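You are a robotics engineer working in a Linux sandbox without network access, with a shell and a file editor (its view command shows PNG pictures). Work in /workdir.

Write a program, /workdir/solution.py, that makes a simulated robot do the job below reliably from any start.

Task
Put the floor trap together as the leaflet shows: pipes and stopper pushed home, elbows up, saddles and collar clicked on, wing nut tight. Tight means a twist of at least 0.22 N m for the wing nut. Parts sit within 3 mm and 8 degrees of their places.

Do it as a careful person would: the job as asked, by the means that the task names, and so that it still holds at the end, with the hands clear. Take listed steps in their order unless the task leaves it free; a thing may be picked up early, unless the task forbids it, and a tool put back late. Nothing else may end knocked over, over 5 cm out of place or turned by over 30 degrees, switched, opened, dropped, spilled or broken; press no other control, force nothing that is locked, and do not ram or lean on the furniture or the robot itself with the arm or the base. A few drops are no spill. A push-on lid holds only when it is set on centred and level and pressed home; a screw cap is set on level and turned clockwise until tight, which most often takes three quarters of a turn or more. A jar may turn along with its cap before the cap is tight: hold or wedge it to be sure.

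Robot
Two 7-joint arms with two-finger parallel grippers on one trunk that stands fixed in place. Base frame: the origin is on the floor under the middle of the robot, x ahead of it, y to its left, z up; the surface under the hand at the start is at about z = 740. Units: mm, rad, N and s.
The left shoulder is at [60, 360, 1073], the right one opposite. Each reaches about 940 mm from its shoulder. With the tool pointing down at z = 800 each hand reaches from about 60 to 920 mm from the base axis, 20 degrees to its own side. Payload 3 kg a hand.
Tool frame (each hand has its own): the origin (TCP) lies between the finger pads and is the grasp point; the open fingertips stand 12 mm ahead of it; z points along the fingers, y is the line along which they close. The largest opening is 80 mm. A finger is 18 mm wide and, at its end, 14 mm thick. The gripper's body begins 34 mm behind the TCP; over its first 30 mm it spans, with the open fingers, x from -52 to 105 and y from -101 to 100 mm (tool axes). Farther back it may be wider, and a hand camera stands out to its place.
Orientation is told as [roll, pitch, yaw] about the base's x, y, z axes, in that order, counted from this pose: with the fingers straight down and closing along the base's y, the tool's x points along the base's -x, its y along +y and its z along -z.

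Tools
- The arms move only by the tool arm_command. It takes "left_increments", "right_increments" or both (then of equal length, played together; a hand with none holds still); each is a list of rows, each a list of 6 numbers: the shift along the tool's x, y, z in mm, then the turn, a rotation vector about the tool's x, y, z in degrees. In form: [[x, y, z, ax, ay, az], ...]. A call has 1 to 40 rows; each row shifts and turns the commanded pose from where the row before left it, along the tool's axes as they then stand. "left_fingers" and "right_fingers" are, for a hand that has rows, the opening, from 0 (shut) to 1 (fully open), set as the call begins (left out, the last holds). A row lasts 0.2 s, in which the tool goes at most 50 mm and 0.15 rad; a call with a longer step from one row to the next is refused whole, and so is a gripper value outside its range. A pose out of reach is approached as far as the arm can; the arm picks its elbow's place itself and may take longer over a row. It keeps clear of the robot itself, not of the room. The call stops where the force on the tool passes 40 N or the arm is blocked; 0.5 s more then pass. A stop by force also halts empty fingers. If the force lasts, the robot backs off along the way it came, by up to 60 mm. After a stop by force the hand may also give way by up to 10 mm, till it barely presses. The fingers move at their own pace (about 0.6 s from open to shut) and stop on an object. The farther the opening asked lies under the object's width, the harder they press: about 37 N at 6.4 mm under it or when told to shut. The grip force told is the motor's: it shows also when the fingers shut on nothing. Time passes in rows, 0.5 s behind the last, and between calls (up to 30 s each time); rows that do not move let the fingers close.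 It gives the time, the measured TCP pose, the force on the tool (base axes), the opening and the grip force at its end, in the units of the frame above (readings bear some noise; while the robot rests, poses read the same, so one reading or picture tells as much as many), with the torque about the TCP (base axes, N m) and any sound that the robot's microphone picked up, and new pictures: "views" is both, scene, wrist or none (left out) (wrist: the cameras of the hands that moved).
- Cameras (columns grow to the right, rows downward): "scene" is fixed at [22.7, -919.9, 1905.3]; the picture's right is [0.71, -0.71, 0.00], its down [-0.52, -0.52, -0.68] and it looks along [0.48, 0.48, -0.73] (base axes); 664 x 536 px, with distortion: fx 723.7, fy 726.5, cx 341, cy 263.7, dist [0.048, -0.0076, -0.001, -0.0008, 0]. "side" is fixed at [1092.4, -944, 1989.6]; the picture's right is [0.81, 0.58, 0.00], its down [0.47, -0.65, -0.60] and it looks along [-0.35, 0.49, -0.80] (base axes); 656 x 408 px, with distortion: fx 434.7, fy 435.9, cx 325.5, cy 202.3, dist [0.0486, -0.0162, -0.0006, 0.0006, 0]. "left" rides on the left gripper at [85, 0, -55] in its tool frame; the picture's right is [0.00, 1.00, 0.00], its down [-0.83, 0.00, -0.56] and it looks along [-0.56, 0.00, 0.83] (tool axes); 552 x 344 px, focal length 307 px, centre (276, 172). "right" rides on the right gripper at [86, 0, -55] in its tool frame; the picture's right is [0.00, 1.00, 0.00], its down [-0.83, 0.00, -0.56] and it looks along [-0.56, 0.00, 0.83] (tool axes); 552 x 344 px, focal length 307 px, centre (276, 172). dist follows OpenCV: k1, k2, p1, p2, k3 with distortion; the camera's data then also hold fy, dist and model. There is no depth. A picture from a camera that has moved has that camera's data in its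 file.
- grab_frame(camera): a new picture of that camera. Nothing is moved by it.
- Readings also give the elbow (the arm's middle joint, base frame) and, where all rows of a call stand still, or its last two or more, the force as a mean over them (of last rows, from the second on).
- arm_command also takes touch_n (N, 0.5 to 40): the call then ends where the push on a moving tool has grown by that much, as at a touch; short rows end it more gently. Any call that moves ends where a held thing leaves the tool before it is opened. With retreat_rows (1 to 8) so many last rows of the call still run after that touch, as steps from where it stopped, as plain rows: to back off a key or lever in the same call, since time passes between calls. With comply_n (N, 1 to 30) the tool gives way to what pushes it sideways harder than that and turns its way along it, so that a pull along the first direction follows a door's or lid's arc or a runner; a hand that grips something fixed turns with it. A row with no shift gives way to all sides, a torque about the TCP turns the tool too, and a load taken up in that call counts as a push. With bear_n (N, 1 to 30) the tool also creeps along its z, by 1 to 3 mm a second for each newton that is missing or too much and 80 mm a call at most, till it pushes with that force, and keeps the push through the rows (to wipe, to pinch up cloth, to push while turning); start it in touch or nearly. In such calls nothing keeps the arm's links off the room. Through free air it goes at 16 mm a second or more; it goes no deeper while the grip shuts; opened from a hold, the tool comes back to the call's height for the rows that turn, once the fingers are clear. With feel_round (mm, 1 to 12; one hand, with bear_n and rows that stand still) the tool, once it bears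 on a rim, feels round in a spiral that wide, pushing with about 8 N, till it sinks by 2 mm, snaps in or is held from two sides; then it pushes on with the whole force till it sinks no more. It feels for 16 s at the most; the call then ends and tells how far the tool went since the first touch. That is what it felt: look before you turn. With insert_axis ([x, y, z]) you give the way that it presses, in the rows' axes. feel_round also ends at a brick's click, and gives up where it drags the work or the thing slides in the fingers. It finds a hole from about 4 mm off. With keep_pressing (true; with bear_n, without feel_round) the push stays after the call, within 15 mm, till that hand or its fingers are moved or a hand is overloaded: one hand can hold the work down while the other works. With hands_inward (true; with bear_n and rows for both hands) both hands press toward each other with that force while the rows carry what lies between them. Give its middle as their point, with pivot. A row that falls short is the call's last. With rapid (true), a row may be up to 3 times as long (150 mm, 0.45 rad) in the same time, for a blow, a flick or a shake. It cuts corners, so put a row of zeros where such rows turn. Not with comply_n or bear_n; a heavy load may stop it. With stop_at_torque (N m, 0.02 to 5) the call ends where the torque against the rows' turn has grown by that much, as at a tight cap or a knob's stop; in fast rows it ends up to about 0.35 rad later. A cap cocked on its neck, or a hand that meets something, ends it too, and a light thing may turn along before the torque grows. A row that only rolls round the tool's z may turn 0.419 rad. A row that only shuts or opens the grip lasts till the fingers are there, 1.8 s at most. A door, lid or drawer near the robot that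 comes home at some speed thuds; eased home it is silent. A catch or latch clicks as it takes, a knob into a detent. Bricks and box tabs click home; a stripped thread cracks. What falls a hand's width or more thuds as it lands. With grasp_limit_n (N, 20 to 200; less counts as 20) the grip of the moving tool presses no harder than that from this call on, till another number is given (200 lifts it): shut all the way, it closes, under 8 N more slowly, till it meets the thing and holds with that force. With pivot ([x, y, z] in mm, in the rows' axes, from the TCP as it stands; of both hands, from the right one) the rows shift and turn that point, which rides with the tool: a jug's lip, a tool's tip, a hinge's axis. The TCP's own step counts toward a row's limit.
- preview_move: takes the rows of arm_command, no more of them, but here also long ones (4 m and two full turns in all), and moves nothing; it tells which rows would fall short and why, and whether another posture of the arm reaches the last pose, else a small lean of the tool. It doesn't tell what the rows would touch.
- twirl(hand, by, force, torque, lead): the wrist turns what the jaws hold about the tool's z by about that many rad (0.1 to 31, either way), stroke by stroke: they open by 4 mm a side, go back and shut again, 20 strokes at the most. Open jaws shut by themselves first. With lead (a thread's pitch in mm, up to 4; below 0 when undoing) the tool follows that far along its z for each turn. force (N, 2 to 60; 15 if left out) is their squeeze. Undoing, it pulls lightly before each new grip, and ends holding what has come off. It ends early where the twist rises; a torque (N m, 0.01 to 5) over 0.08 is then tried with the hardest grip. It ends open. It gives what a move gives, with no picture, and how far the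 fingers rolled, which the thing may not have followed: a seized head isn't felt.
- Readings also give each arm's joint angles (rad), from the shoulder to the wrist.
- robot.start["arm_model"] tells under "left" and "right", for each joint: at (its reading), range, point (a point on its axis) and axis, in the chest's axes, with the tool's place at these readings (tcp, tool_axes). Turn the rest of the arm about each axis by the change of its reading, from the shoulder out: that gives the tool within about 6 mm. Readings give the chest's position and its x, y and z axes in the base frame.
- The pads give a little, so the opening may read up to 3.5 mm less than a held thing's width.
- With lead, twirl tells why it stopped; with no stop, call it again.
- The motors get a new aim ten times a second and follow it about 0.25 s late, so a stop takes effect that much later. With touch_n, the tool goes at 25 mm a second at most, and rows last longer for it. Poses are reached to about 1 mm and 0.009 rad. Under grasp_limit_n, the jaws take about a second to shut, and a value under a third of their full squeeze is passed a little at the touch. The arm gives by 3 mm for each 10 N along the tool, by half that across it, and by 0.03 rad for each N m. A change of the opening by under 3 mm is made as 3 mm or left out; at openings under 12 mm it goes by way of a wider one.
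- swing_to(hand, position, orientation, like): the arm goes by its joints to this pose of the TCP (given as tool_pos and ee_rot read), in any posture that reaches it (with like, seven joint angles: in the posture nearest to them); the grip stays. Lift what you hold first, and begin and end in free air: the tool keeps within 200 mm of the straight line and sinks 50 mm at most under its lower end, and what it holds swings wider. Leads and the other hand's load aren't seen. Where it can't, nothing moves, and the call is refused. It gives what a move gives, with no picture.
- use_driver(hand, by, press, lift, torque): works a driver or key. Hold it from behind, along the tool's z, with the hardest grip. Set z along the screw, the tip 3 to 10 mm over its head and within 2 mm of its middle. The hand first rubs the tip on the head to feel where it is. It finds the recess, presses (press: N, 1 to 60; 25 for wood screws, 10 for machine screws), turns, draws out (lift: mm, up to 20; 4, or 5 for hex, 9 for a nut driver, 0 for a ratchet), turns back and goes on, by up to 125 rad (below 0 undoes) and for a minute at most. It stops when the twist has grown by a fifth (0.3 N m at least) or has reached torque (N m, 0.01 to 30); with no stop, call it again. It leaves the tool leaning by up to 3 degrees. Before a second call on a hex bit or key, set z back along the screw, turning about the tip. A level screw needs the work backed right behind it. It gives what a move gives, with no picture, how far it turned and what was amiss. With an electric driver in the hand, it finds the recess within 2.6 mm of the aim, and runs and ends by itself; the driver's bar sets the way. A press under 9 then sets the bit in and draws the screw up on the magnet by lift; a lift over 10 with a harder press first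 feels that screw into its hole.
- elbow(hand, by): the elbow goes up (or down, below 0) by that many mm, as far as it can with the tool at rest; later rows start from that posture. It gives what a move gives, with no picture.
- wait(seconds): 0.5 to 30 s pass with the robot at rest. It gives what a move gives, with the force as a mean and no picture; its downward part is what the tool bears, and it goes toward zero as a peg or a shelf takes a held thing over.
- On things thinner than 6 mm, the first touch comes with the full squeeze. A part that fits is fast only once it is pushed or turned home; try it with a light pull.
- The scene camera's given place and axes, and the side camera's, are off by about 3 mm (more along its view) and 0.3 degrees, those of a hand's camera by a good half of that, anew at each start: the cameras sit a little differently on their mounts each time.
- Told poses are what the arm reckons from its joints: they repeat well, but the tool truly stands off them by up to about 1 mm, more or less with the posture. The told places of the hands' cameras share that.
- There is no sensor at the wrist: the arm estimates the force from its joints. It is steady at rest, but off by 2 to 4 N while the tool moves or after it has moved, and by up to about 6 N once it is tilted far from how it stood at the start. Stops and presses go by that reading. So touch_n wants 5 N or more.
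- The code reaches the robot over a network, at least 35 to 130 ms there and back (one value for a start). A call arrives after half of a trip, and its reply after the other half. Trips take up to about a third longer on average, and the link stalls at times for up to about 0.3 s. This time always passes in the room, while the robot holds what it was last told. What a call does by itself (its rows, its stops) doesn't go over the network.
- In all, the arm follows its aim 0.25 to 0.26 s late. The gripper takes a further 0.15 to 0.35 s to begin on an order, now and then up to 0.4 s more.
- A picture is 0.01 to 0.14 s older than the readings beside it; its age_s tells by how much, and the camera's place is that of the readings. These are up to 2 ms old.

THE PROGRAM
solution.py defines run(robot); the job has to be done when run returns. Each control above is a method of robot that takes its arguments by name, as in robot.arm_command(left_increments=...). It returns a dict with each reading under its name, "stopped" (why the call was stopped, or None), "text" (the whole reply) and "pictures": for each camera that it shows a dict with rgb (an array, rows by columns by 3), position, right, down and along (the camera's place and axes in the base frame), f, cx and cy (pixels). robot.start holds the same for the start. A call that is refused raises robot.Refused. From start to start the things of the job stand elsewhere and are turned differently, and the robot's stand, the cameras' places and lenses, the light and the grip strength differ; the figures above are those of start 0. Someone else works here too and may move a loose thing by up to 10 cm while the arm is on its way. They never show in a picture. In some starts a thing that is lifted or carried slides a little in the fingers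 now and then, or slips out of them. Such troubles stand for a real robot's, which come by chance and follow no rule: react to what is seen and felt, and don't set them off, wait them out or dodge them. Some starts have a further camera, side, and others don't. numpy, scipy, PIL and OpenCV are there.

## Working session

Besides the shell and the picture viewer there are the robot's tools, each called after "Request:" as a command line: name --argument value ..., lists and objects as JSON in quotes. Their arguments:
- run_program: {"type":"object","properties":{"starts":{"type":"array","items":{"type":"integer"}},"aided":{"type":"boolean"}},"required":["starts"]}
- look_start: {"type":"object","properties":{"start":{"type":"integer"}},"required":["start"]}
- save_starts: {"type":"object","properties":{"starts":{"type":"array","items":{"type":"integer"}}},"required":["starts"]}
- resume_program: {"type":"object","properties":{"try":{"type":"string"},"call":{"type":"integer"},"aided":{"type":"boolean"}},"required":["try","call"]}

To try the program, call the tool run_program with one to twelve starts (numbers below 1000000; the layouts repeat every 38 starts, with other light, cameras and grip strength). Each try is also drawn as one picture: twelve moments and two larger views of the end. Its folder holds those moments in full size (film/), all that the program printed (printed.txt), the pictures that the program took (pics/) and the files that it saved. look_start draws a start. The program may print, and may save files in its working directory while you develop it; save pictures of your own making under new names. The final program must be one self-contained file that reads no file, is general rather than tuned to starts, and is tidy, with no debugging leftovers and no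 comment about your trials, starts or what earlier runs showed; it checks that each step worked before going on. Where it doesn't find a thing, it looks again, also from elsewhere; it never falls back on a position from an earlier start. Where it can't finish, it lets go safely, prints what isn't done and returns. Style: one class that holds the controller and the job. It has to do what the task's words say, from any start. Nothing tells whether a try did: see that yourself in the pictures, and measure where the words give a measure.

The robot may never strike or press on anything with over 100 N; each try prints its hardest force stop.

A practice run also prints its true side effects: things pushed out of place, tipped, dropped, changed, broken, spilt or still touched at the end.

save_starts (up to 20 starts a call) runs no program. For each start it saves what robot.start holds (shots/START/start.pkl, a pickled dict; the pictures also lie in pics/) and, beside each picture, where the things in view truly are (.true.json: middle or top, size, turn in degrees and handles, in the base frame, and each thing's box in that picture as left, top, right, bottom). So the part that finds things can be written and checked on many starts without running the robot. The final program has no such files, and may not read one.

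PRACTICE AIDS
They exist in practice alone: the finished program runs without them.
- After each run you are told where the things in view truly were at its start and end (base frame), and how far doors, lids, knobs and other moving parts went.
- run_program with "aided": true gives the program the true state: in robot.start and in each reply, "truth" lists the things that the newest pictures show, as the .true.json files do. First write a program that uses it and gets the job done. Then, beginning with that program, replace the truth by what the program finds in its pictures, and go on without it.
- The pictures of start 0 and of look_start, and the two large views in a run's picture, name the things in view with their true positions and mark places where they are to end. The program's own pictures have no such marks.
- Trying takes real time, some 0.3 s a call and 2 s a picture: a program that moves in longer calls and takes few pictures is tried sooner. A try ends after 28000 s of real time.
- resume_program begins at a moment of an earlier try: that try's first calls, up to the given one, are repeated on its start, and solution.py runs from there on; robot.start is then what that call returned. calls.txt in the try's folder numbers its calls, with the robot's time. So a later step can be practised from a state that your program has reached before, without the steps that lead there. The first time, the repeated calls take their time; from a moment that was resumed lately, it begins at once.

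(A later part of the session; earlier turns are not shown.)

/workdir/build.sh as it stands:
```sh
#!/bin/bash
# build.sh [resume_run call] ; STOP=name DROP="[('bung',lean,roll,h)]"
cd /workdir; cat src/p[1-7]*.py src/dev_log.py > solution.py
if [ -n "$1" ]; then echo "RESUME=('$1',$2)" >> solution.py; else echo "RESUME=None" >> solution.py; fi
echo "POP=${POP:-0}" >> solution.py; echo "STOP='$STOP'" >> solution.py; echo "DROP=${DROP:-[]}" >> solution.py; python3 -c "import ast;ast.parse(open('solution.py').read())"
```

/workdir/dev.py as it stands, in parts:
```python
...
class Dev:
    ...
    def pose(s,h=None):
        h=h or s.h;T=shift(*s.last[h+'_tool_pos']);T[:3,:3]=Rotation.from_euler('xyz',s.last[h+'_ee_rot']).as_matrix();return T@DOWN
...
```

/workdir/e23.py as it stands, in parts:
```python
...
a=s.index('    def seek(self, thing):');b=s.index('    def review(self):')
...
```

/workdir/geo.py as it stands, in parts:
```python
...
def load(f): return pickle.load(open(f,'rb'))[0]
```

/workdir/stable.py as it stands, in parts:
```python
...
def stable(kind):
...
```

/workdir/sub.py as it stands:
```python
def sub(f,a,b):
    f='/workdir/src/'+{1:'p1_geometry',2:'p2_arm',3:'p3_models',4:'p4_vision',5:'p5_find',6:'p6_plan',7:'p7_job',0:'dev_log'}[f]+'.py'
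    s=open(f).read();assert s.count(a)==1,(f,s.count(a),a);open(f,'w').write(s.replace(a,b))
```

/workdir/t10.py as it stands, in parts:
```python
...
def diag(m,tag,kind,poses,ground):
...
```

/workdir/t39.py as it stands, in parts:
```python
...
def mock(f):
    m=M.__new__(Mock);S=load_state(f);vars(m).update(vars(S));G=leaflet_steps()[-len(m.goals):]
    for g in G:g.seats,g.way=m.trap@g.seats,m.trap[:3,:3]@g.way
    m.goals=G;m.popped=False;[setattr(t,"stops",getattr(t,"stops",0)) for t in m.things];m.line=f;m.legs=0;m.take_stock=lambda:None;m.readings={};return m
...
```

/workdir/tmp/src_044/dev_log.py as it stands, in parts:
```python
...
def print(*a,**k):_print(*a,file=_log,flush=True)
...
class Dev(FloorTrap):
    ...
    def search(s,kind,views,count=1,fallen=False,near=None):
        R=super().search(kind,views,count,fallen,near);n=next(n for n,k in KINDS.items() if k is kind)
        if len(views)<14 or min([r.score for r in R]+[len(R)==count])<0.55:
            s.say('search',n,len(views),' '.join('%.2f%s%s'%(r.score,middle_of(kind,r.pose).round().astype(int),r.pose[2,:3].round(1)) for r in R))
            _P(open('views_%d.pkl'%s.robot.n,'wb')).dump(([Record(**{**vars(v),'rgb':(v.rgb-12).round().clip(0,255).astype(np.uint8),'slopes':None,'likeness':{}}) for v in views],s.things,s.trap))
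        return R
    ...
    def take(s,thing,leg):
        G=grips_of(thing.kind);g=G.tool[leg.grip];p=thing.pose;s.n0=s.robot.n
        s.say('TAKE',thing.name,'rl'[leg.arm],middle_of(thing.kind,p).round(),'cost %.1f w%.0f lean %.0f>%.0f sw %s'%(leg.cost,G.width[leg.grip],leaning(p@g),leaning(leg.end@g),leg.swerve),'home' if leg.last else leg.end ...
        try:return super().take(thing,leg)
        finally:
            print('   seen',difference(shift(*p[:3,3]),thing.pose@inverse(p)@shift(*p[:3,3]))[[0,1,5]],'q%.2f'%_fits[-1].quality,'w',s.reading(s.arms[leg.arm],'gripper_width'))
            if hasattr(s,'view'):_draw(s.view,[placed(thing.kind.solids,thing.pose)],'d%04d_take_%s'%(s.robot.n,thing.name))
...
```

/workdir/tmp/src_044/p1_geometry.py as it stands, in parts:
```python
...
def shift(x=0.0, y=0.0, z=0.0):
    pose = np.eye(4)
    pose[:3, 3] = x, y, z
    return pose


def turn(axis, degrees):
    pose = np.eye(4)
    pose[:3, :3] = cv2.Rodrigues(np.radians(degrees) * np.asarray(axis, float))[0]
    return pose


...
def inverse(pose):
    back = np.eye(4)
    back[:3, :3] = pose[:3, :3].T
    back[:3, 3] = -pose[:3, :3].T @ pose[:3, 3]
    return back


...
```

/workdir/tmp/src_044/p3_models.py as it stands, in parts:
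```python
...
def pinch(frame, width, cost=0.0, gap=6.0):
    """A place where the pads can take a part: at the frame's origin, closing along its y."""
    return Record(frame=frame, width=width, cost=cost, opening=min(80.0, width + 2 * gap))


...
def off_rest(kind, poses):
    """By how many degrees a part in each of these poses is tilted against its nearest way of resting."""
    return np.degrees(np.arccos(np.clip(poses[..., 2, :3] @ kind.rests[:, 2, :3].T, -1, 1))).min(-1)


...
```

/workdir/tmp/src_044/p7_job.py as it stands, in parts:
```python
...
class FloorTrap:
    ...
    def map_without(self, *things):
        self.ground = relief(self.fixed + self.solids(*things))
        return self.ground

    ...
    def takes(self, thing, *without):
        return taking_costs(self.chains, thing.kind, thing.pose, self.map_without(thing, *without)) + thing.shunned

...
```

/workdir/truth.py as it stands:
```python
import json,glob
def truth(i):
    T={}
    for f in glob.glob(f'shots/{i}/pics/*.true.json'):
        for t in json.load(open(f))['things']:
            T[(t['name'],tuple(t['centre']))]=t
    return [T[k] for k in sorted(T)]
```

View /workdir/runs/044_start119/film.png

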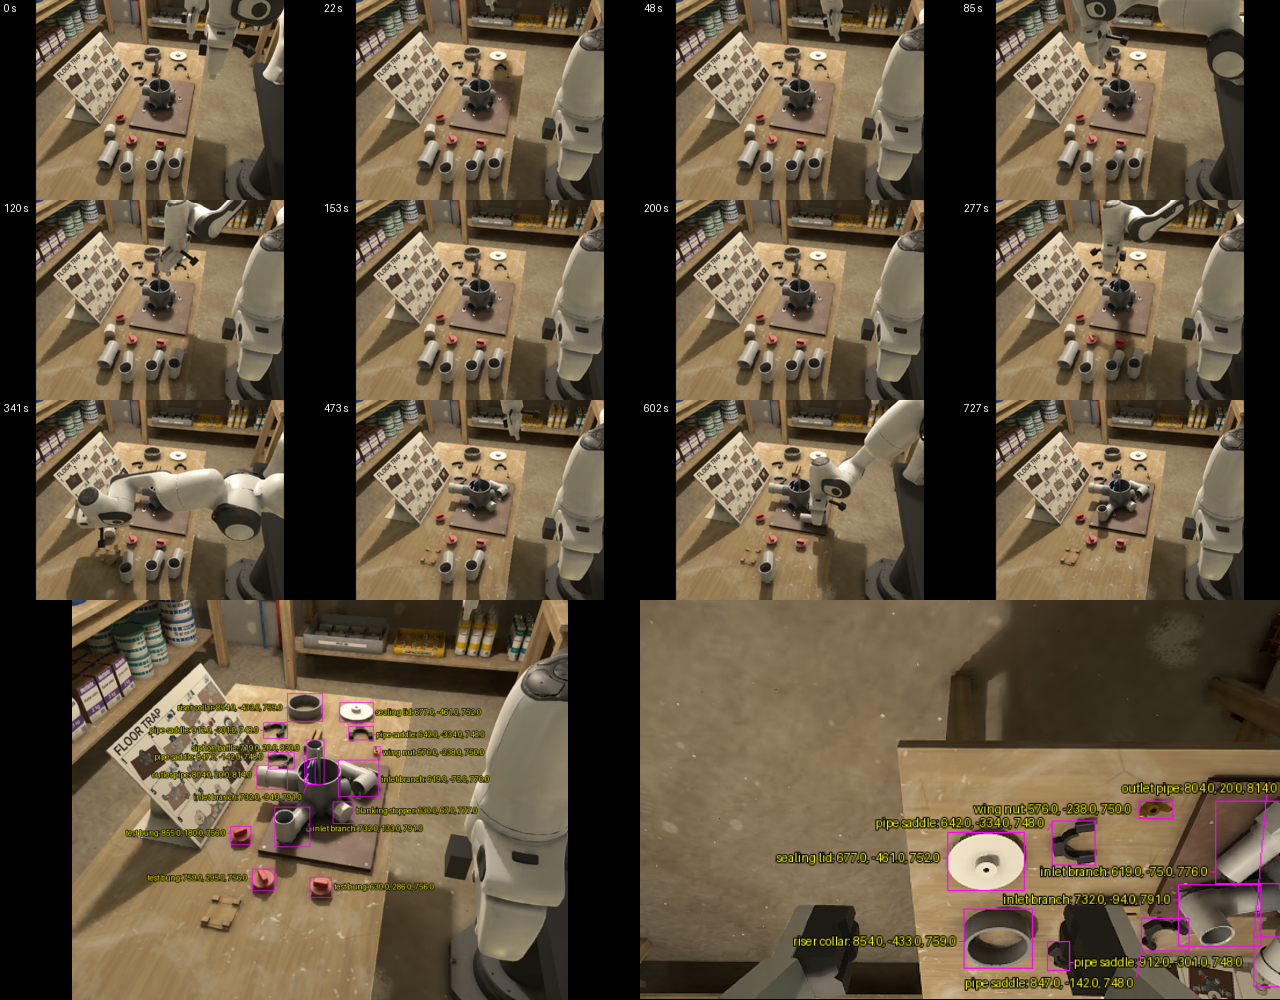

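```bash
cd /workdir && cat src/p3*.py; cat t39.py | head -40; cat t40.py | head -50
```

```text
# ---------------------------------------------------------------- the things of the job

TABLE, BOARD = 740.0, 12.0  # the table's height, and the thickness of the trap's board
LYING = turn(Y, 90)  # puts a solid's z along x
ACROSS = np.array([[0, 0, 1, 0], [1, 0, 0, 0], [0, 1, 0, 0], [0, 0, 0, 1.0]])  # a profile in y and z
BENCH = box(-198, 470, -598, 598, -60, -BOARD)  # the bench top, in the frame of the trap that is screwed onto it
INLETS, BLANK = (-72, 72, -144), 144  # where the sockets point


def trap_solids():
    """The origin lies on the board, under the rod; the outlet's socket points along x."""
    solids = [box(-164.5, 104.5, -194.4, 194.4, -BOARD, 0), tube(51.6, 55, 0, 105), tube(0, 4, 0, 169.8),
              tube(27.3, 29, 50, 85, shift(z=62) @ LYING)]
    solids += [tube(22.3, 24, 50, 81, turn(Z, a) @ shift(z=25) @ LYING) for a in (*INLETS, BLANK)]
    for foot in (turn(Z, a) @ shift(103, y) for a in INLETS for y in (31, -31)):
        solids += [tube(0, 8, 0, 3, foot), tube(0, 3.2, 3, 21, foot)]
    return solids


def saddle_solids():
    a = np.radians(np.linspace(0, 180, 9))
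    arch = [prism([(r * np.cos(k), 22 + r * np.sin(k)) for r, k in ((21.2, u), (26.5, u), (26.5, v), (21.2, v))],
                  -7, 7, ACROSS) for u, v in zip(a, a[1:])]
    return arch + [box(-6.8, 6.8, -13.8, 13.8, 45, 57.6)] + [tube(5, 7.8, 0, 24, shift(y=y)) for y in (31, -31)]


def octagon(radius):
    a = np.radians(22.5 + 45 * np.arange(8))
    return radius / np.cos(np.pi / 8) * np.c_[np.cos(a), np.sin(a)]


def finger_solids(width):
    """Both fingers, in the tool's frame."""
    near = width / 2
    tip = [(near, -8), (near + 14, -8), (near + 13, 12), (near, 12)]
    root = [(near + 4, -34), (near + 25, -34), (near + 24, -22), (near + 14, -8), (near + 2, -8)]
    return [prism(profile, -half, half, turn(Z, a) @ ACROSS)
            for a in (0, 180) for profile, half in ((tip, 9), (root, 10.5))]


def rest(height, pitch=0.0, roll=0.0):
    return shift(z=height) @ turn(Y, pitch) @ turn(X, roll)


def pinch(frame, width, cost=0.0, gap=6.0):
    """A place where the pads can take a part: at the frame's origin, closing along its y."""
    return Record(frame=frame, width=width, cost=cost, opening=min(80.0, width + 2 * gap))


def kind(solids, colour, rests, pinches=(), count=1, yaws=range(0, 360, 15), twins=turns(Z, 360), holder=(),
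         slides=False):
    """A kind of thing. It rests on a surface in one of these ways, of which the first is in its holder, if it has one;
    these yaws make it look different there, and the twins are the turns that leave it alike. One that slides is light
    enough for the shutting fingers to draw it into line."""
    return Record(solids=solids, colour=colour, rests=np.array(rests), lies=np.array(rests[bool(holder):]),
                  pinches=pinches, count=count, yaws=np.array(yaws), twins=twins, holder=list(holder), slides=slides,
                  points=outline(solids, 1000 * Z, 6)[0], grips=None, own_costs={})


WING = [(7, 3.2), (17.2, 5.5), (21.7, 17.9), (14.2, 21.1), (7, 11.4)]
KINDS = {
    "trap": kind(trap_solids(), "brown", [rest(BOARD)], yaws=range(0, 360, 10)),
    "leaflet": kind([box(0, 3, -210, 210, 0, 297)], "pale", [rest(1, 26.8)], yaws=range(-60, 61, 5),
                    holder=[box(-8, 8, -228, 228, 0, 303, rest(1, 26.8))]),
    "lid": kind(
        [tube(4.4, 50, 0, 7), tube(4.4, 58, 7, 11), tube(4.4, 16, 11, 25)], "pale", [rest(0)],
        [pinch(turn(Z, a) @ shift(z=z), 32, (z - 21) / 5, 9) for a in range(0, 180, 30) for z in (21, 23.5)],
        yaws=[0], twins=turns(Z, 10)),
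    "branch": kind(
        [tube(16.8, 20, -97.5, -31.5, LYING), tube(0, 23.5, -31.5, 0, LYING), tube(21.7, 23.5, -10, 52),
         tube(0, 15, -19, -10), box(-17, 17, -17, 17, -25, -19.3)], "pale", [rest(25, -3.3)],
        [pinch(shift(z=z) @ turn(Z, a), 47, (z - 19) / 12 + abs(a) / 30)
         for z in (19, 31, 43) for a in (0, 30, -30, 90)] + [pinch(shift(-52), 40, 1.0)],
        count=3, yaws=range(0, 360, 10)),
    "outlet": kind(
        [tube(21.8, 25, -50, 26, LYING), tube(25.1, 28.5, 26, 50, LYING)], "pale", [rest(31.3, -1.7), rest(27.3, -2.6)],
        [pinch(shift(x) @ turn(X, roll), width, cost, gap)
         for x, width, cost in ((-34, 50, 1), (-18, 50, 0.4), (-2, 50, 0), (12, 50, 0.2), (38, 57, 0.6))
         for roll, gap in ((0, 6), (0, 15), (15, 11), (-15, 11))],
        twins=turns(X, 5), holder=[box(-48, 32, -33, 33, 0, 14)]),
    "stopper": kind(
        [tube(0, 20, -21.5, -3.4, LYING), prism(octagon(22.7), -3.4, 21.5, LYING)], "pale", [rest(22.7)],
        [pinch(shift(x, 0, z), 45.4, (x - 10) / 15 + z / 10) for x in (10, 13.5, 17) for z in (0, 6)]
        + [pinch(shift(z=z) @ turn(Z, 90), 43, 1.0) for z in (3, 15)] + [pinch(shift(4), 45.4, 3)], twins=turns(X, 45)),
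    "collar": kind(
        [tube(55.4, 58.8, 0, 8), tube(51.6, 58.8, 8, 38)], "grey", [rest(0)],
        [pinch(turn(Z, a) @ shift(0, 54, z), 9.6, (z - 31) / 10) for a in range(0, 360, 20) for z in (31, 35)],
        yaws=[0], twins=turns(Z, 10)),
    "baffle": kind(
        [box(-2, 2, -42, 42, 0, 69.5), box(-2, 2, -16, 16, 69.5, 86)], "blue", [rest(4.2, 2.1), rest(2, 90)],
        [pinch(shift(z=80.5), 32), pinch(shift(z=82.5), 32, 0.5)] + [pinch(shift(x, 0, 81), 32, 4) for x in (8.6, -8.6)]
        + [pinch(shift(x, y, 34.7) @ turn(X, 90), 69.5, 4) for x in (7.6, -7.6) for y in (31, -31)],
        twins=turns(Z, 180), holder=[box(-18, 18, -50, 50, 0, 21)]),
    "bung": kind(
        [tube(0, 17, 0, 3), tube(0, 19.8, 2.6, 14), tube(0, 23.5, 14, 17), box(-14.7, 14.7, -5.8, 5.8, 17, 32.6)],
        "red", [rest(0)],
        [pinch(shift(z=z) @ turn(Z, a), width, (z - 27) / 10 + a / 200)
         for z in (27, 30.5) for a, width in ((0, 12), (90, 30))]
        + [pinch(shift(z=15.5) @ turn(Z, a), 47, 1.5) for a in range(0, 180, 15)],
        count=3, yaws=range(0, 180, 15), twins=turns(Z, 180), slides=True),
    "saddle": kind(
        saddle_solids(), "black", [rest(8.3, 91), rest(0)],
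        [pinch(shift(x, 0, z), 28, abs(x) / 10 + (z - 53) / 10) for x in (0, 5, -5) for z in (53, 56)]
        + [pinch(shift(-5, y, 8), 15.6, 1) for y in (31, -31)] + [pinch(shift(-5, 0, 49.5) @ turn(X, 90), 17, 1)]
        + [pinch(shift(-5, 0, 22) @ turn(X, a) @ shift(y=23), 7.5, 1.5) for a in (32, 148)],
        count=3, twins=turns(Z, 180), slides=True),
    "nut": kind(
        [tube(4.15, 9, 0, 12)] + [prism(WING, -2, 2, turn(Z, a) @ turn(X, 90)) for a in (0, 180)], "brass", [rest(0)],
        [pinch(shift(z=z), 18, (z - 11) / 3 + (8 - gap) / 4, gap) for z in (11, 13.5) for gap in (8, 4)]
        + [pinch(shift(0, y, z) @ turn(Z, 90), 43, 3 + abs(y)) for y, z in ((0, 17), (4.8, 14), (-4.8, 14))]
        + [pinch(turn(Z, a + flip) @ shift(0.6, 0, 17), 43, 6) for a in (70, 80, 100, 110) for flip in (0, 180)],
        yaws=range(0, 180, 15), twins=turns(Z, 180), slides=True),
}


def middle_of(kind, pose):
    return apply(pose, (kind.points.min(0) + kind.points.max(0)) / 2)


def off_rest(kind, poses):
    """By how many degrees a part in each of these poses is tilted against its nearest way of resting."""
    return np.degrees(np.arccos(np.clip(poses[..., 2, :3] @ kind.rests[:, 2, :3].T, -1, 1))).min(-1)


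def lie(kind, up):
    """The pose in which a part stands over the origin with this direction of its own upwards."""
    pose = turn(unit(np.cross(up, Z) + 1e-6 * X), angle(up, Z))
    return shift(*-middle_of(kind, pose)[:2], -apply(pose, kind.points)[:, 2].min()) @ pose


def tumbles(kind):
    """Poses that stand for all the ways in which a fallen part may lie."""
    ups = list(kind.rests[:, 2, :3])
    for up in unit(np.array(sorted(lattice(*[range(-3, 4)] * 3), key=norm)[1:])):
        if angle(np.vstack(np.array(ups) @ kind.twins[:, :3, :3]), up).min() > 18:
            ups.append(up)
    return [lie(kind, up) for up in ups]


def goal(name, seats, way, depth, force, anvil, spread=0, snaps=False, lean=50, span=80, drop=0):
    """Where a part goes: the poses that count as its place, each with a cost, and the last stretch of its way there.
    It takes a push of up to this force; fingertips, this far spread, can press on it at the anvil. The grip that brings
    it may lean and span so much. By the drop it sinks further once it is let go or, having no anvil, screwed down."""
    poses, costs = zip(*seats)
    return Record(kind=KINDS[name], name=name, seats=np.array(poses), costs=list(costs), way=way, depth=depth,
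                  force=force, anvil=anvil, spread=spread, snaps=snaps, lean=lean, span=span, drop=drop,
                  threaded=anvil is None, refits=0)


def upright(name, place, step, depth, force, anvil, **more):
    return goal(name, [(place @ yaw, 0) for yaw in turns(Z, step)], -Z, depth, force, anvil, **more)


def socket(name, bearing, radius, height, depth, back, rolls=(0,), **more):
    place = turn(Z, bearing) @ shift(radius, 0, height)
    seats = [(place @ turn(X, roll), abs(roll) / 60) for roll in rolls]
    return goal(name, seats, -place[:3, 0], depth, 34, back * X, snaps=True, **more)


def leaflet_steps():
    """The goals in the leaflet's order, in the trap's frame."""
    return [
        upright("baffle", shift(24, 0, 56), 180, 49, 0, 86 * Z, lean=70, drop=21),
        socket("outlet", 0, 109, 62, 26, 50, range(-40, 41, 10), spread=42),
        socket("stopper", BLANK, 80.5, 25, 22, 21.5, (0, 15, -15)),
        *(socket("branch", a, 156.5, 25.6, 22, 23.5, lean=12) for a in INLETS),
        *(upright("saddle", turn(Z, a) @ shift(103, 0, 3), 180, 20, 34, 57.6 * Z, snaps=True) for a in INLETS),
        *(upright("bung", turn(Z, a) @ shift(156.5, 0, 63) @ turn(Z, 90 - a), 180, 14, 24, 32.6 * Z) for a in INLETS),
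        upright("collar", shift(z=97), 20, 8, 6, (13, 0, 38), spread=80, snaps=True),
        upright("lid", shift(z=128), 30, 42, 12, 25 * Z, spread=16),
        upright("nut", shift(z=161), 30, 9, 6, None, lean=1, span=20, drop=8),
    ]
from t10 import *
from lab import _U
def mock(f):
    m=M.__new__(Mock);S=load_state(f);vars(m).update(vars(S));G=leaflet_steps()[-len(m.goals):]
    for g in G:g.seats,g.way=m.trap@g.seats,m.trap[:3,:3]@g.way
    m.goals=G;m.popped=False;[setattr(t,"stops",getattr(t,"stops",0)) for t in m.things];m.line=f;m.legs=0;m.take_stock=lambda:None;m.readings={};return m
if __name__=='__main__':
    m=mock('025_start30/state_98.pkl');print(m.things[0].pose[:3,3]-m.trap[:3,3],heading(m.things[0].pose[:3,1]))
    th=min((t for t in m.things if t.name=='saddle'),key=lambda t:norm(t.pose[:2,3]-m.trap[:2,3]-(175,0)));col=m.loose(m.trap[:3,3],'collar')[0];ring=col.kind
    diag(m,'take',th.kind,th.pose[None],m.map_without(th))
    others=m.loose(middle_of(th.kind,th.pose))[1:4];print([(o.name,o.pose[:2,3].round()) for o in others])
    for wo in [[]]+[[o] for o in others]+[others]:
        t0=time.time();tow=hauling(m.chains,ring,th,m.map_without(col,th,*wo));print([o.name for o in wo],tow.cost,getattr(tow,'haul',None),time.time()-t0)
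    ground=m.map_without(col,th,*others);points,middle=apply(th.pose,th.kind.points),middle_of(th.kind,th.pose)
    spots=lattice(*[np.arange(-28,29,2.0)]*2,[0])+(*middle[:2],points[:,2].min()+5);spots=spots[norm((points-spots[:,None])[...,:2]).max(1)<48];print(len(spots),spots.min(0),spots.max(0))
    for length in (150,115,80):
      for haul in length*turns(Z,15)[:,:3,0]:
        track=np.vstack([ring.points[::4]+share*haul for share in np.linspace(0,1,8)]);h=headroom(ground,track+spots[:,None],0).min(1)
        if h.max()>0:
            print(haul.round(),h.max(),(h>0).sum(),taking_costs(m.chains,th.kind,shift(*.9*haul)@th.pose,ground).min())
            c=spots[h>0];diag(m,'   ',ring,shift(*c[np.argmax(c@haul)])@turns(Z,20)[:1],ground)
from t39 import *
import io,contextlib
for f in sys.argv[1:]:
    m=mock(f);t0=time.time();o=io.StringIO()
    with contextlib.redirect_stdout(o):
        try:m.assemble()
        except SystemError:pass
    print(m.line,'legs',m.legs,'t%.0f'%(time.time()-t0),'' if 'put together' in o.getvalue() else '!!! '+o.getvalue().strip(),flush=True)
```

```bash
cd /workdir && cat > t51.py <<'EOF'
import re,glob
import numpy as np
for f in sorted(glob.glob('runs/0[2-4]*/log.txt')):
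    L=open(f).read().split('\n');take=None
    for i,l in enumerate(L):
        if ' TAKE ' in l:take=l
        if 'held thing left' in l:
            p=np.array(re.search(r'\[([^\]]*)\]',l).group(1).split(),float);name=take.split()[3]
            s=next((m for m in L[i:] if ' seek '+name in m),'');q=re.search(r'\[([^\]]*)\]',s)
            q=np.array(q.group(1).split(),float) if q else None
            print(f[5:17].ljust(13),name.ljust(7),re.search(r'w\d+ lean \S+',take).group(0).ljust(15),p.round().astype(int),re.search(r'row \d+',l).group(0),re.search(r'w[\d.]+',l[l.index('T'):]).group(0),'LOST' if q is None else ((q-p)[:2].round().astype(int),s.split()[-1]))
EOF
python3 t51.py; sed -n 482,487p runs/044_start120/calls.txt | cut -c1-300
```

```text
022_start4/l  saddle  w28 lean 10>10  [615 258 860] row 8 w0.0 LOST
023_start13/  saddle  w28 lean 10>10  [ 561 -157  918] row 33 w0.0 (array([ 57, -91]), '0')
023_start4/l  stopper w43 lean 0>0    [666  85 841] row 14 w0.0 (array([25,  8]), '0')
023_start4/l  branch  w47 lean 3>0    [711   5 932] row 10 w0.0 (array([-21, 109]), '101')
023_start4/l  branch  w47 lean 3>0    [617 326 860] row 3 w37.1 (array([-76,  10]), '52')
024_start2/l  saddle  w28 lean 17>75  [ 530 -340  815] row 10 w0.0 (array([-30, -21]), '1')
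024_start20/  lid     w32 lean 0>0    [ 728 -249  870] row 7 w0.0 (array([-19, -39]), '0')
024_start22/  outlet  w50 lean 13>31  [588 142 818] row 1 w0.0 (array([11, -6]), '0')
024_start29/  bung    w30 lean 5>5    [ 601 -556  835] row 31 w0.0 (array([103,  39]), '1')
024_start29/  saddle  w17 lean 1>1    [ 820 -170  781] row 2 w0.0 (array([ -4, -20]), '0')
024_start37/  collar  w10 lean 20>20  [ 783 -341  844] row 7 w0.0 (array([ 30, -67]), '0')
024_start4/l  branch  w47 lean 3>0    [558 226 849] row 5 w0.0 (array([-91,  17]), '92')
024_start4/l  bung    w12 lean 0>0    [615 136 832] row 9 w0.0 (array([-4, 18]), '1')
024_start4/l  collar  w10 lean 20>20  [ 876 -356  977] row 6 w0.0 (array([-13, -35]), '0')
025_start23/  branch  w47 lean 3>0    [579 184 870] row 7 w0.0 (array([49, 57]), '89')
025_start23/  branch  w47 lean 49>40  [668 305 850] row 4 w19.9 (array([-13, -58]), '89')
025_start7/l  baffle  w32 lean 8>10   [ 782 -355  857] row 1 w0.0 (array([-6, -2]), '2')
027_start16/  outlet  w57 lean 2>3    [810 454 870] row 7 w27.0 (array([  9, -53]), '5')
027_start30/  nut     w43 lean 0>0    [696 -28 926] row 1 w15.7 (array([-1, -2]), '1')
035_start19/  nut     w18 lean 0>0    [ 645 -250  924] row 11 w0.0 (array([-11, -36]), '1')
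035_start21/  baffle  w32 lean 2>0    [ 782 -253  855] row 2 w0.0 (array([ 1, 10]), '2')
035_start21/  baffle  w32 lean 4>0    [ 784 -219  886] row 4 w0.0 (array([-2, 70]), '89')
035_start21/  outlet  w50 lean 3>3    [606 138 815] row 1 w0.0 (array([-7,  6]), '0')
035_start21/  outlet  w50 lean 3>3    [602 138 847] row 4 w38.5 (array([-36, -12]), '0')
035_start25/  baffle  w32 lean 8>10   [ 733 -256  854] row 2 w9.0 (array([-3, -4]), '2')
035_start25/  saddle  w28 lean 15>15  [ 600 -232  875] row 12 w0.0 (array([   1, -128]), '9')
035_start25/  bung    w12 lean 0>0    [712 409 832] row 8 w0.0 (array([-8, 41]), '1')
036_start21/  outlet  w50 lean 3>3    [601 137 808] row 2 w38.5 (array([-14,  -1]), '0')
036_start21/  outlet  w50 lean 3>3    [603 139 847] row 4 w38.8 LOST
038_start21/  saddle  w28 lean 4>4    [570 181 803] row 3 w0.0 (array([ 20, -30]), '1')
038_start21/  saddle  w28 lean 10>10  [ 588 -366  861] row 3 w0.0 (array([ -5, -13]), '1')
038_start21/  lid     w32 lean 0>0    [ 646 -502  791] row 2 w15.6 (array([ 0, -1]), '0')
038_start21/  nut     w18 lean 0>0    [ 618 -362  820] row 7 w0.0 (array([-10, -10]), '1')
038_start33/  outlet  w50 lean 3>0    [ 647 -183  916] row 8 w37.4 (array([-146, -170]), '0')
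038_start33/  outlet  w50 lean 2>0    [ 714 -204  862] row 21 w38.9 (array([-116,  -95]), '8')
038_start33/  stopper w45 lean 20>20  [579  77 827] row 4 w35.3 (array([42, -7]), '89')
039_start101  baffle  w32 lean 8>10   [ 731 -255  854] row 2 w9.0 (array([-4, -3]), '2')
039_start101  baffle  w32 lean 6>10   [690 -20 997] row 16 w9.0 (array([  6, -27]), '24')
039_start101  outlet  w50 lean 2>0    [767 392 809] row 1 w0.0 (array([ 1, 22]), '0')
039_start101  saddle  w28 lean 15>15  [563 -41 912] row 19 w0.0 LOST
039_start103  outlet  w50 lean 3>0    [687 518 846] row 3 w0.0 (array([10, 30]), '0')
039_start103  outlet  w50 lean 3>0    [746 481 832] row 4 w0.0 (array([-55,  45]), '0')
039_start109  outlet  w50 lean 3>0    [786 -80 854] row 6 w5.0 (array([ 21, -66]), '0')
039_start109  saddle  w28 lean 10>10  [ 564 -226  915] row 21 w0.0 (array([  6, -17]), '1')
039_start110  saddle  w17 lean 10>10  [ 815 -216  827] row 7 w0.0 (array([27, 90]), '1')
039_start110  branch  w47 lean 3>0    [549  96 923] row 4 w9.9 (array([10, 37]), '95')
044_start119  branch  w47 lean 3>0    [ 610 -122  871] row 4 w37.2 (array([ 9, 47]), '87')
044_start120  saddle  w28 lean 21>70  [ 599 -267  869] row 25 w0.0 LOST
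044_start123  outlet  w50 lean 15>5   [862 327 891] row 9 w7.0 (array([-53,   3]), '0')
044_start123  saddle  w28 lean 21>70  [ 528 -341  854] row 1 w0.0 (array([-18, -11]), '0')
482 910.2 s arm_command
483 911.2 s arm_command
484 916.6 s arm_command
485 918.3 s arm_command
486 921.5 s arm_command
487 925.7 s arm_command
```

```bash
cd /workdir && cat t10.py | head -40; cat t9.py | head -70
```

```text
from t9 import *
def diag(m,tag,kind,poses,ground):
    g=grips_of(kind);own=np.array([own_costs(kind,p) for p in poses]);r,c=np.nonzero(np.isfinite(own));tools=poses[r]@g.tool[c]
    pts,mm=hand_points(tools,g.opening[c],g.width[c]);hr=headroom(ground,pts,mm);hb=hr[:,mm==1].min(1);hf=hr[:,mm==0].min(1)
    line='%s grips %d own %d body %d fingers %d both %d'%(tag,len(g.tool),len(r),(hb>=0).sum(),(hf>=0).sum(),((hb>=0)&(hf>=0)).sum())
    k=(hb>=0)&(hf>=0)
    for h,ch in zip('rl',m.chains):
        q,ok=postures(ch,tools);a=arm_room(ground,*arm_balls(ch,q));line+=' | %s ik %d +hand %d +arm %d'%(h,ok.sum(),(ok&k).sum(),(ok&k&(a>=0)).sum())
        if (ok&k).any() and not (ok&k&(a>=0)).any():line+=' best %.0f'%a[ok&k].max()
    print(line)
class M(Mock):
    def advance(self,goal):
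        self.n=getattr(self,'n',0)+1 if getattr(self,'g',None) is goal else 0;self.g=goal
        if self.n>3:self.recover()
        return super().advance(goal)
    def recover(self):
        g=self.goals[0];th=self.loose(g.seats[0,:3,3],g.name)[0];ground=self.map_without(th)
        print(self.line);print(g.name,(inverse(self.trap)@th.pose)[:3,3],'yaw %.0f'%heading(th.pose[:3,1]));diag(self,'  take',th.kind,th.pose[None],ground);diag(self,'  seat',th.kind,g.seats,ground);diag(self,'  entry',th.kind,shift(*-g.way*(g.depth+8))@g.seats,ground)
        im=np.clip((self.map_without()[0]-740)*2,0,255).astype(np.uint8)[50:370,65:715][::-1,::-1];ims.append(cv2.applyColorMap(im,cv2.COLORMAP_TURBO))
        raise SystemError
if __name__=='__main__':
  ims=[]
  for s in map(int,sys.argv[1:]):
    m=M(Record(start=st));m.s=s
    try:m.assemble()
    except SystemError:pass
  if ims:sheet(ims,'tmp/a.png',2,1.1,sys.argv[1:])
from lab import *
from truth import truth
st=pickle.load(open('shots/0/start.pkl','rb'))
class Mock(FloorTrap):
    def take_stock(self):
        T=truth(self.s);self.trap=true_trap(T);self.fixed=placed(KINDS['trap'].solids,self.trap);self.line=''
        self.things=[Record(name=NAMES[t['name']],kind=KINDS[NAMES[t['name']]],pose=true_poses(t)[0],judged=None,sought=0,shunned=0,stops=0,goal=None,lost=False,loose=t['name']!='leaflet') for t in T]
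        if not any(t.name=='leaflet' for t in self.things): self.things.append(Record(name='leaflet',kind=KINDS['leaflet'],pose=shift(*(self.trap[:2,3]+[240,30]),740)@KINDS['leaflet'].rests[0],lost=False,loose=False,sought=0))
        for t in self.things:self.fixed+=placed(t.kind.holder,t.pose@inverse(t.kind.rests[0]))
        for g in self.goals:g.seats,g.way=self.trap@g.seats,self.trap[:3,:3]@g.way
        self.goals=[g for i,g in enumerate(self.goals) if sum(t.kind is g.kind for t in self.things)>sum(h.kind is g.kind for h in self.goals[:i])]
        self.line='%2d (%d,%d) n%d'%(self.s,*self.trap[:2,3],len(self.things));self.legs=0
    def take(self,thing,leg):
        g=grips_of(thing.kind).tool[leg.grip];self.legs+=1
        self.line+=' %s%s:%s%.0f(%d>%d)%s'%('' if thing.kind is self.goals[0].kind else '*',thing.name[:3],'rl'[leg.arm],leg.cost,leaning(thing.pose@g),leaning(leg.end@g),'s%d,%d,%.1f'%tuple(leg.swerve) if leg.swerve.any() else '');self.arms[leg.arm].held=thing;return True
    def set_down(self,arm,pose):arm.held.pose=pose;arm.held=None
    def fit_in(self,arm,goal,seat):t=arm.held;t.pose=shift(z=-goal.drop)@seat;t.loose=False;arm.held=None
    def secure(self,arm,goal):return True
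    def withdraw(self,arm,goal):return True
    def haul(self,arm,leg):leg.tow.load.pose=shift(*0.92*leg.tow.haul)@leg.tow.load.pose;self.line+='HAUL%s'%leg.tow.haul.round()
    def park(self,arm):pass
    def recover(self):raise SystemError
if __name__=='__main__':
  import io,contextlib
  for s in [int(a) for a in sys.argv[1:]] or range(38):
    m=Mock(Record(start=st));m.s=s;t0=time.time();o=io.StringIO()
    with contextlib.redirect_stdout(o):
        try:m.assemble()
        except SystemError:pass
    print(m.line,'legs',m.legs,'t%.0f'%(time.time()-t0),'' if 'put together' in o.getvalue() else '!!! '+o.getvalue().strip(),flush=True)
```

```bash
cd /workdir && cat t42.py; cat stable.py | head -30; cat > t52.py <<'EOF'
from t39 import *
for f in ('044_start119/state_288.pkl','044_start119/state_359.pkl'):
    m=mock(f);th=next(t for t in m.things if t.name=='branch' and t.loose and off_rest(t.kind,t.pose)>20)
    print((inverse(m.trap)@th.pose).round(2));diag(m,'take',th.kind,th.pose[None],m.map_without(th));print(m.takes(th).min())
im=np.clip((m.map_without()[0]-740)*2,0,255).astype(np.uint8)[50:300,250:550][::-1,::-1];cv2.imwrite('tmp/a.png',cv2.resize(cv2.applyColorMap(im,cv2.COLORMAP_TURBO),None,fx=2,fy=2))
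EOF
export OMP_NUM_THREADS=1; ./build.sh; python3 t52.py
```

```text
# t42.py kind n [pose index list]: mock recovery of fallen parts, from real states of runs 027
from t39 import *
import io,contextlib,re,copy
from scipy.spatial import ConvexHull
ST=pickle.load(open('tmp/stable.pkl','rb'));HULL={}
def hull(n):
    if n not in HULL:
        k=KINDS[n];lo,hi=k.points.min(0),k.points.max(0);P=np.random.default_rng(0).uniform(lo,hi,(60000,3));com=P[distance(k.solids,P)<0].mean(0)
        Q=outline(k.solids,1000*Z,2)[0]-com;HULL[n]=Q[ConvexHull(Q).vertices]
    return HULL[n]
def topple(n,pose):
    k=KINDS[n];Q=hull(n);u=u0=pose[2,:3];rng=np.random.default_rng(0)
    for s in np.geomspace(.03,.002,400):
        T=unit(u+s*rng.standard_normal((12,3)));T[0]=u;u=T[(-T@Q.T).max(1).argmin()]
    if angle(u,u0)<4:return pose
    floor=apply(pose,k.points)[:,2].min();mid=middle_of(k,pose);R=pose@turn(unit(np.cross(u,u0)),angle(u,u0))
    R=shift(*(mid-middle_of(k,R))[:2],floor-apply(R,k.points)[:,2].min())@R;tw=R@k.twins;return tw[off_rest(k,tw).argmin()]
def set_down(self,arm,pose):
    arm.held.pose=topple(arm.held.name,pose);self.line+='[t%.0f]'%off_rest(arm.held.kind,arm.held.pose) if arm.held.pose is not pose else '';arm.held=None
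Mock.set_down=set_down
def states(name):
    out=[]
    for d in sorted(glob.glob('runs/027_*')):
        for m in re.finditer(r'#(\d+) t\d+ TAKE %s .*home'%name,open(d+'/log.txt').read()):
            if glob.glob(d+'/state_%s.pkl'%m[1]):out.append(d[5:]+'/state_%s.pkl'%m[1])
    return out
def case(name,u,seed):
    rng=np.random.default_rng(seed);S=states(name);m=mock(S[rng.integers(len(S))]);g=m.goals[0];k=g.kind;m.fixed0=m.fixed
    th=m.last if m.last is not None and m.last.name==name and m.last.loose else m.loose(g.seats[0,:3,3],name)[0];ground=m.map_without(th)
    for _ in range(500):
        p=th.pose[:3,3]+rng.uniform(0,.8)*(g.seats[0,:3,3]-th.pose[:3,3])+rng.normal(0,30,3)
        P=shift(p[0],p[1],TABLE)@turn(Z,rng.uniform(0,360))@lie(k,u);pts=apply(P,k.points);e=inset(KINDS['trap'].solids[0],m.trap,pts)
        if e.min()>0:P=shift(z=BOARD)@P;pts=apply(P,k.points)
        elif e.max()>0:continue
        if headroom(ground,pts,0).min()>-1.6 and inset(BENCH,m.trap,pts).min()>0:break
    tw=P@k.twins;th.pose=tw[off_rest(k,tw).argmin()];m.line+=' @%s'%(inverse(m.trap)@P)[:2,3].round().astype(int);m.th=th;return m
if __name__=='__main__':
    name,n=sys.argv[1],int(sys.argv[2]);V=len(sys.argv)>4
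    for i in eval(sys.argv[3]):
        u=ST[name][i][0];ok=0;t0=time.time()
        for seed in range(n):
            m=case(name,u,seed)
            try:
                for _ in range(8):
                    if m.advance(m.goals[0]):ok+=1;break
                else:m.line+=' LOOP'
                if V or 'LOOP' in m.line:print('   ',seed,m.line[4:260])
            except Impasse as e:print('   ',seed,m.line[4:200],'IMPASSE')
        print(name,u.round(2),'%d/%d'%(ok,n),'t%.0f'%(time.time()-t0),flush=True)
from lab import *
from scipy.optimize import minimize
def stable(kind):
    lo,hi=kind.points.min(0),kind.points.max(0);rng=np.random.default_rng(0);P=rng.uniform(lo,hi,(60000,3));com=P[distance(kind.solids,P)<0].mean(0)
    Q=outline(kind.solids,1000*Z,2)[0]-com
    from scipy.spatial import ConvexHull
    Q=Q[ConvexHull(Q).vertices];out=[]
    for u in unit(rng.standard_normal((150,3))):
        for s in np.geomspace(.06,.002,260):
            T=unit(u+s*rng.standard_normal((12,3)));T[0]=u;u=T[(-T@Q.T).max(1).argmin()]
        for o in out:
            if angle(o[0]@kind.twins[:,:3,:3],u).min()<12:o[1]+=1;break
        else:out.append([u,1,(-u@Q.T).max()])
    return sorted(out,key=lambda o:-o[1])
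if __name__=='__main__':
    R={}
    for n,k in KINDS.items():
        if k.pinches:R[n]=stable(k);print(n,' '.join('%s:%d%%h%.0f'%(u.round(2),c/1.5,h) for u,c,h in R[n] if c>2))
    pickle.dump(R,open('tmp/stable.pkl','wb'))
[[  -0.91   -0.01    0.41 -115.13]
 [   0.41   -0.05    0.91  -92.38]
 [   0.01    1.      0.05   23.33]
 [   0.      0.      0.      1.  ]]
take grips 556 own 22 body 3 fingers 0 both 0 | r ik 8 +hand 0 +arm 0 | l ik 20 +hand 0 +arm 0
inf
[[  -0.91   -0.01    0.41 -115.13]
 [   0.41   -0.05    0.91  -92.38]
 [   0.01    1.      0.05   23.33]
 [   0.      0.      0.      1.  ]]
take grips 556 own 22 body 3 fingers 0 both 0 | r ik 8 +hand 0 +arm 0 | l ik 20 +hand 0 +arm 0
inf
```

View /workdir/tmp/a.png

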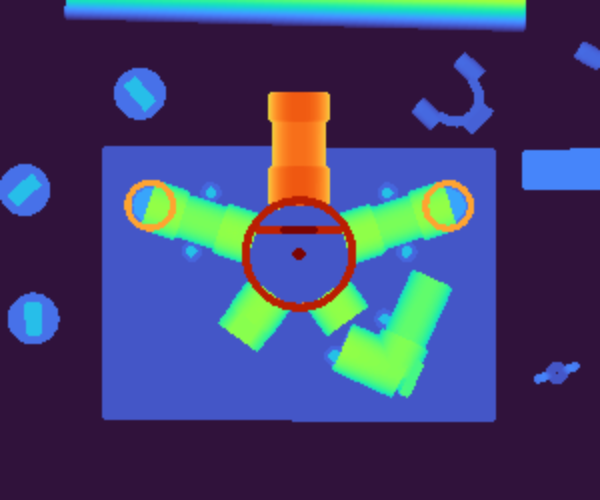

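```bash
cd /workdir && cat > e24.py <<'EOF'
from sub import sub
sub(3,'''         for z in (19, 31, 43) for a in (0, 30, -30, 90)] + [pinch(shift(-52), 40, 1.0)],
''','''         for z in (19, 31, 43) for a in (0, 30, -30, 90)] + [pinch(shift(-52), 40, 1.0)]
        + [pinch(shift(x) @ turn(X, 90), 40, -x / 25) for x in (-52, -70, -88)],
''')
EOF
python3 e24.py; export OMP_NUM_THREADS=1; ./build.sh; python3 t52.py | grep -v "^ *\["; python3 t40.py 044_start119/state_288.pkl 044_start119/state_359.pkl | cut -c1-400; python3 -c "
import pickle
for n,v in pickle.load(open('tmp/stable.pkl','rb')).items():print(n,[(u.round(2).tolist(),int(c/1.5)) for u,c,h in v if c>2])"
```

```text
take grips 758 own 74 body 3 fingers 38 both 0 | r ik 48 +hand 0 +arm 0 | l ik 41 +hand 0 +arm 0
inf
take grips 758 own 74 body 3 fingers 30 both 0 | r ik 48 +hand 0 +arm 0 | l ik 41 +hand 0 +arm 0
inf
044_start119/state_288.pkl bra:r1(3>0) bra:l1(3>0) legs 2 t2 !!! Stopping: no grip leads the branch to its place.
Not done: branch, saddle, saddle, saddle, bung, bung, bung, collar, lid, nut
044_start119/state_359.pkl legs 0 t2 !!! Stopping: no grip leads the branch to its place.
Not done: branch, saddle, saddle, saddle, bung, bung, bung, collar, lid, nut
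lid [([0.0, -0.0, -1.0], 54), ([-0.0, 0.0, 1.0], 45)]
branch [([0.0, 1.0, 0.0], 44), ([0.0, -1.0, -0.0], 38), ([0.06, 0.0, 1.0], 12), ([0.4, -0.03, -0.92], 4)]
outlet [([0.05, 0.99, -0.16], 92), ([-1.0, -0.0, 0.0], 5), ([1.0, 0.0, -0.0], 2)]
stopper [([-0.0, 1.0, 0.0], 76), ([-1.0, -0.0, -0.0], 15), ([1.0, 0.0, -0.0], 8)]
collar [([-0.0, -0.0, -1.0], 42), ([0.0, -0.0, 1.0], 32), ([-0.15, 0.99, -0.0], 25)]
baffle [([1.0, 0.0, 0.0], 100)]
bung [([-0.0, 0.66, -0.75], 32), ([0.0, -0.0, 1.0], 28), ([-0.87, 0.0, -0.49], 7), ([0.0, 0.0, -1.0], 7), ([-0.19, 0.93, 0.31], 4), ([0.95, -0.05, 0.31], 4), ([0.54, -0.78, 0.31], 4), ([0.81, -0.5, 0.31], 3), ([-0.28, -0.91, 0.31], 2), ([0.81, 0.5, 0.31], 2), ([-0.54, -0.78, 0.31], 2)]
saddle [([1.0, -0.0, -0.03], 85), ([-0.0, -0.8, -0.6], 6), ([0.0, 0.0, 1.0], 4), ([-0.0, -0.0, -1.0], 4)]
nut [([0.0, -0.78, -0.63], 27), ([0.0, -0.0, 1.0], 22), ([-0.33, 0.94, 0.0], 14), ([-0.33, -0.94, -0.0], 13), ([0.11, 0.99, 0.0], 12), ([-0.11, 0.99, -0.0], 8), ([0.0, -0.0, -1.0], 2)]
```

```bash
cd /workdir && export OMP_NUM_THREADS=1 && sed -i "s/rng.uniform(0,.8)\*/rng.uniform(0,1)*/; s/rng.normal(0,30,3)/rng.normal(0,40,3)/; s#runs/027_\*#runs/044_*#" t42.py && (for a in "branch 25 [0,1]" "stopper 20 [0,1]" "outlet 20 [0]" "baffle 20 [0]" "lid 10 [0,1]"; do timeout 560 python3 t42.py $a; done > tmp/s1.txt 2>&1 & for a in "saddle 30 [0]" "bung 16 [0,1,2,3]" "nut 12 [0,1,2,4]" "collar 8 [0,1,2]"; do timeout 560 python3 t42.py $a; done > tmp/s2.txt 2>&1; wait); cut -c1-150 tmp/s1.txt tmp/s2.txt
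```

```text
Still running in the background as job /tmp/bash_jobs.1000/dec012f55f55 (pid 11916).
```

```bash
cd /workdir; cut -c1-150 tmp/s1.txt tmp/s2.txt; cat /tmp/bash_jobs.1000/dec012f55f55/rc; pgrep -af t42
```

```text
branch [0. 1. 0.] 25/25 t60
    1 start117/state_292.pkl @[-135   87] IMPASSE
    19 start119/state_194.pkl @[  18 -150] IMPASSE
branch [ 0. -1. -0.] 23/25 t56
stopper [-0.  1.  0.] 20/20 t16
    4 start120/state_139.pkl @[158 -11] IMPASSE
    15 start123/state_139.pkl @[188 348] IMPASSE
outlet [ 0.05  0.99 -0.16] 18/20 t21
    0 start122/state_136.pkl @[ 206 -140] IMPASSE
    1 start117/state_117.pkl @[  16 -100] IMPASSE
    3 start121/state_262.pkl @[  66 -180] IMPASSE
    8 start120/state_98.pkl @[ 171 -161] IMPASSE
    10 start121/state_262.pkl @[ 17 -95] IMPASSE
    11 start113/state_116.pkl @[ 123 -255] IMPASSE
    13 start122/state_136.pkl @[200 -93] IMPASSE
    15 start123/state_98.pkl @[ 29 -83] IMPASSE
    16 start118/state_137.pkl @[ -10 -102] IMPASSE
    17 start120/state_98.pkl @[  65 -175] IMPASSE
baffle [1. 0. 0.] 10/20 t64
    0 start122/state_585.pkl @[ -93 -480] IMPASSE
    1 start116/state_670.pkl @[ -37 -398] IMPASSE
    2 start122/state_585.pkl @[ -17 -429] IMPASSE
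    3 start122/state_585.pkl @[  17 -383] IMPASSE
    4 start121/state_833.pkl @[ -64 -272] IMPASSE
    5 start118/state_741.pkl @[-118 -281] IMPASSE
    6 start116/state_670.pkl @[ -60 -316] IMPASSE
    7 start123/state_859.pkl @[  47 -484] IMPASSE
    8 start121/state_833.pkl @[  -2 -291] IMPASSE
    9 start116/state_670.pkl @[ -87 -276] IMPASSE
lid [ 0. -0. -1.] 0/10 t28
lid [-0.  0.  1.] 10/10 t8
saddle [ 1.   -0.   -0.03] 30/30 t86
bung [-0.    0.66 -0.75] 16/16 t207
bung [ 0. -0.  1.] 16/16 t12
    13 start122/state_508.pkl @[-110   11] IMPASSE
bung [-0.87  0.   -0.49] 15/16 t59
bung [ 0.  0. -1.] 16/16 t90
    4 start121/state_863.pkl @[-16 -72] IMPASSE
    5 start118/state_771.pkl @[-157 -219] IMPASSE
    6 start116/state_723.pkl @[ -82 -163] IMPASSE
    10 start121/state_863.pkl @[-135 -150] IMPASSE
nut [ 0.   -0.78 -0.63] 8/12 t122
    4 start121/state_863.pkl @[-21 -77] IMPASSE
nut [ 0. -0.  1.] 11/12 t21
    1 start116/state_723.pkl @[-102 -172] IMPASSE
    4 start121/state_863.pkl @[-27 -97] IMPASSE
    5 start118/state_771.pkl @[-140 -221] IMPASSE
    9 start116/state_723.pkl @[-142 -209] IMPASSE
nut [-0.33  0.94  0.  ] 8/12 t82
    4 start121/state_863.pkl @[-29 -84] IMPASSE
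    5 start118/state_771.pkl @[-140 -225] IMPASSE
    7 start123/state_888.pkl @[  23 -236] nut:r19(8>31)s8,0,0.0[t90] IMPASSE
nut [0.11 0.99 0.  ] 9/12 t82
    0 start122/state_546.pkl @[ 177 -322] IMPASSE
    1 start117/state_621.pkl @[ 155 -433] IMPASSE
    2 start122/state_546.pkl @[ 129 -411] IMPASSE
    3 start121/state_788.pkl @[  15 -366] IMPASSE
    6 start116/state_631.pkl @[ 182 -323] IMPASSE
    7 start123/state_817.pkl @[ 194 -516] IMPASSE
collar [-0. -0. -1.] 2/8 t179
collar [ 0. -0.  1.] 8/8 t108
    0 start122/state_546.pkl @[ 184 -305] IMPASSE
    1 start117/state_621.pkl @[ 174 -430] IMPASSE
    2 start122/state_546.pkl @[ 148 -411] IMPASSE
    3 start121/state_788.pkl @[   0 -324] IMPASSE
    6 start116/state_631.pkl @[ 194 -308] IMPASSE
    7 start123/state_817.pkl @[ 177 -525] IMPASSE
collar [-0.15  0.99 -0.  ] 2/8 t161
0
```

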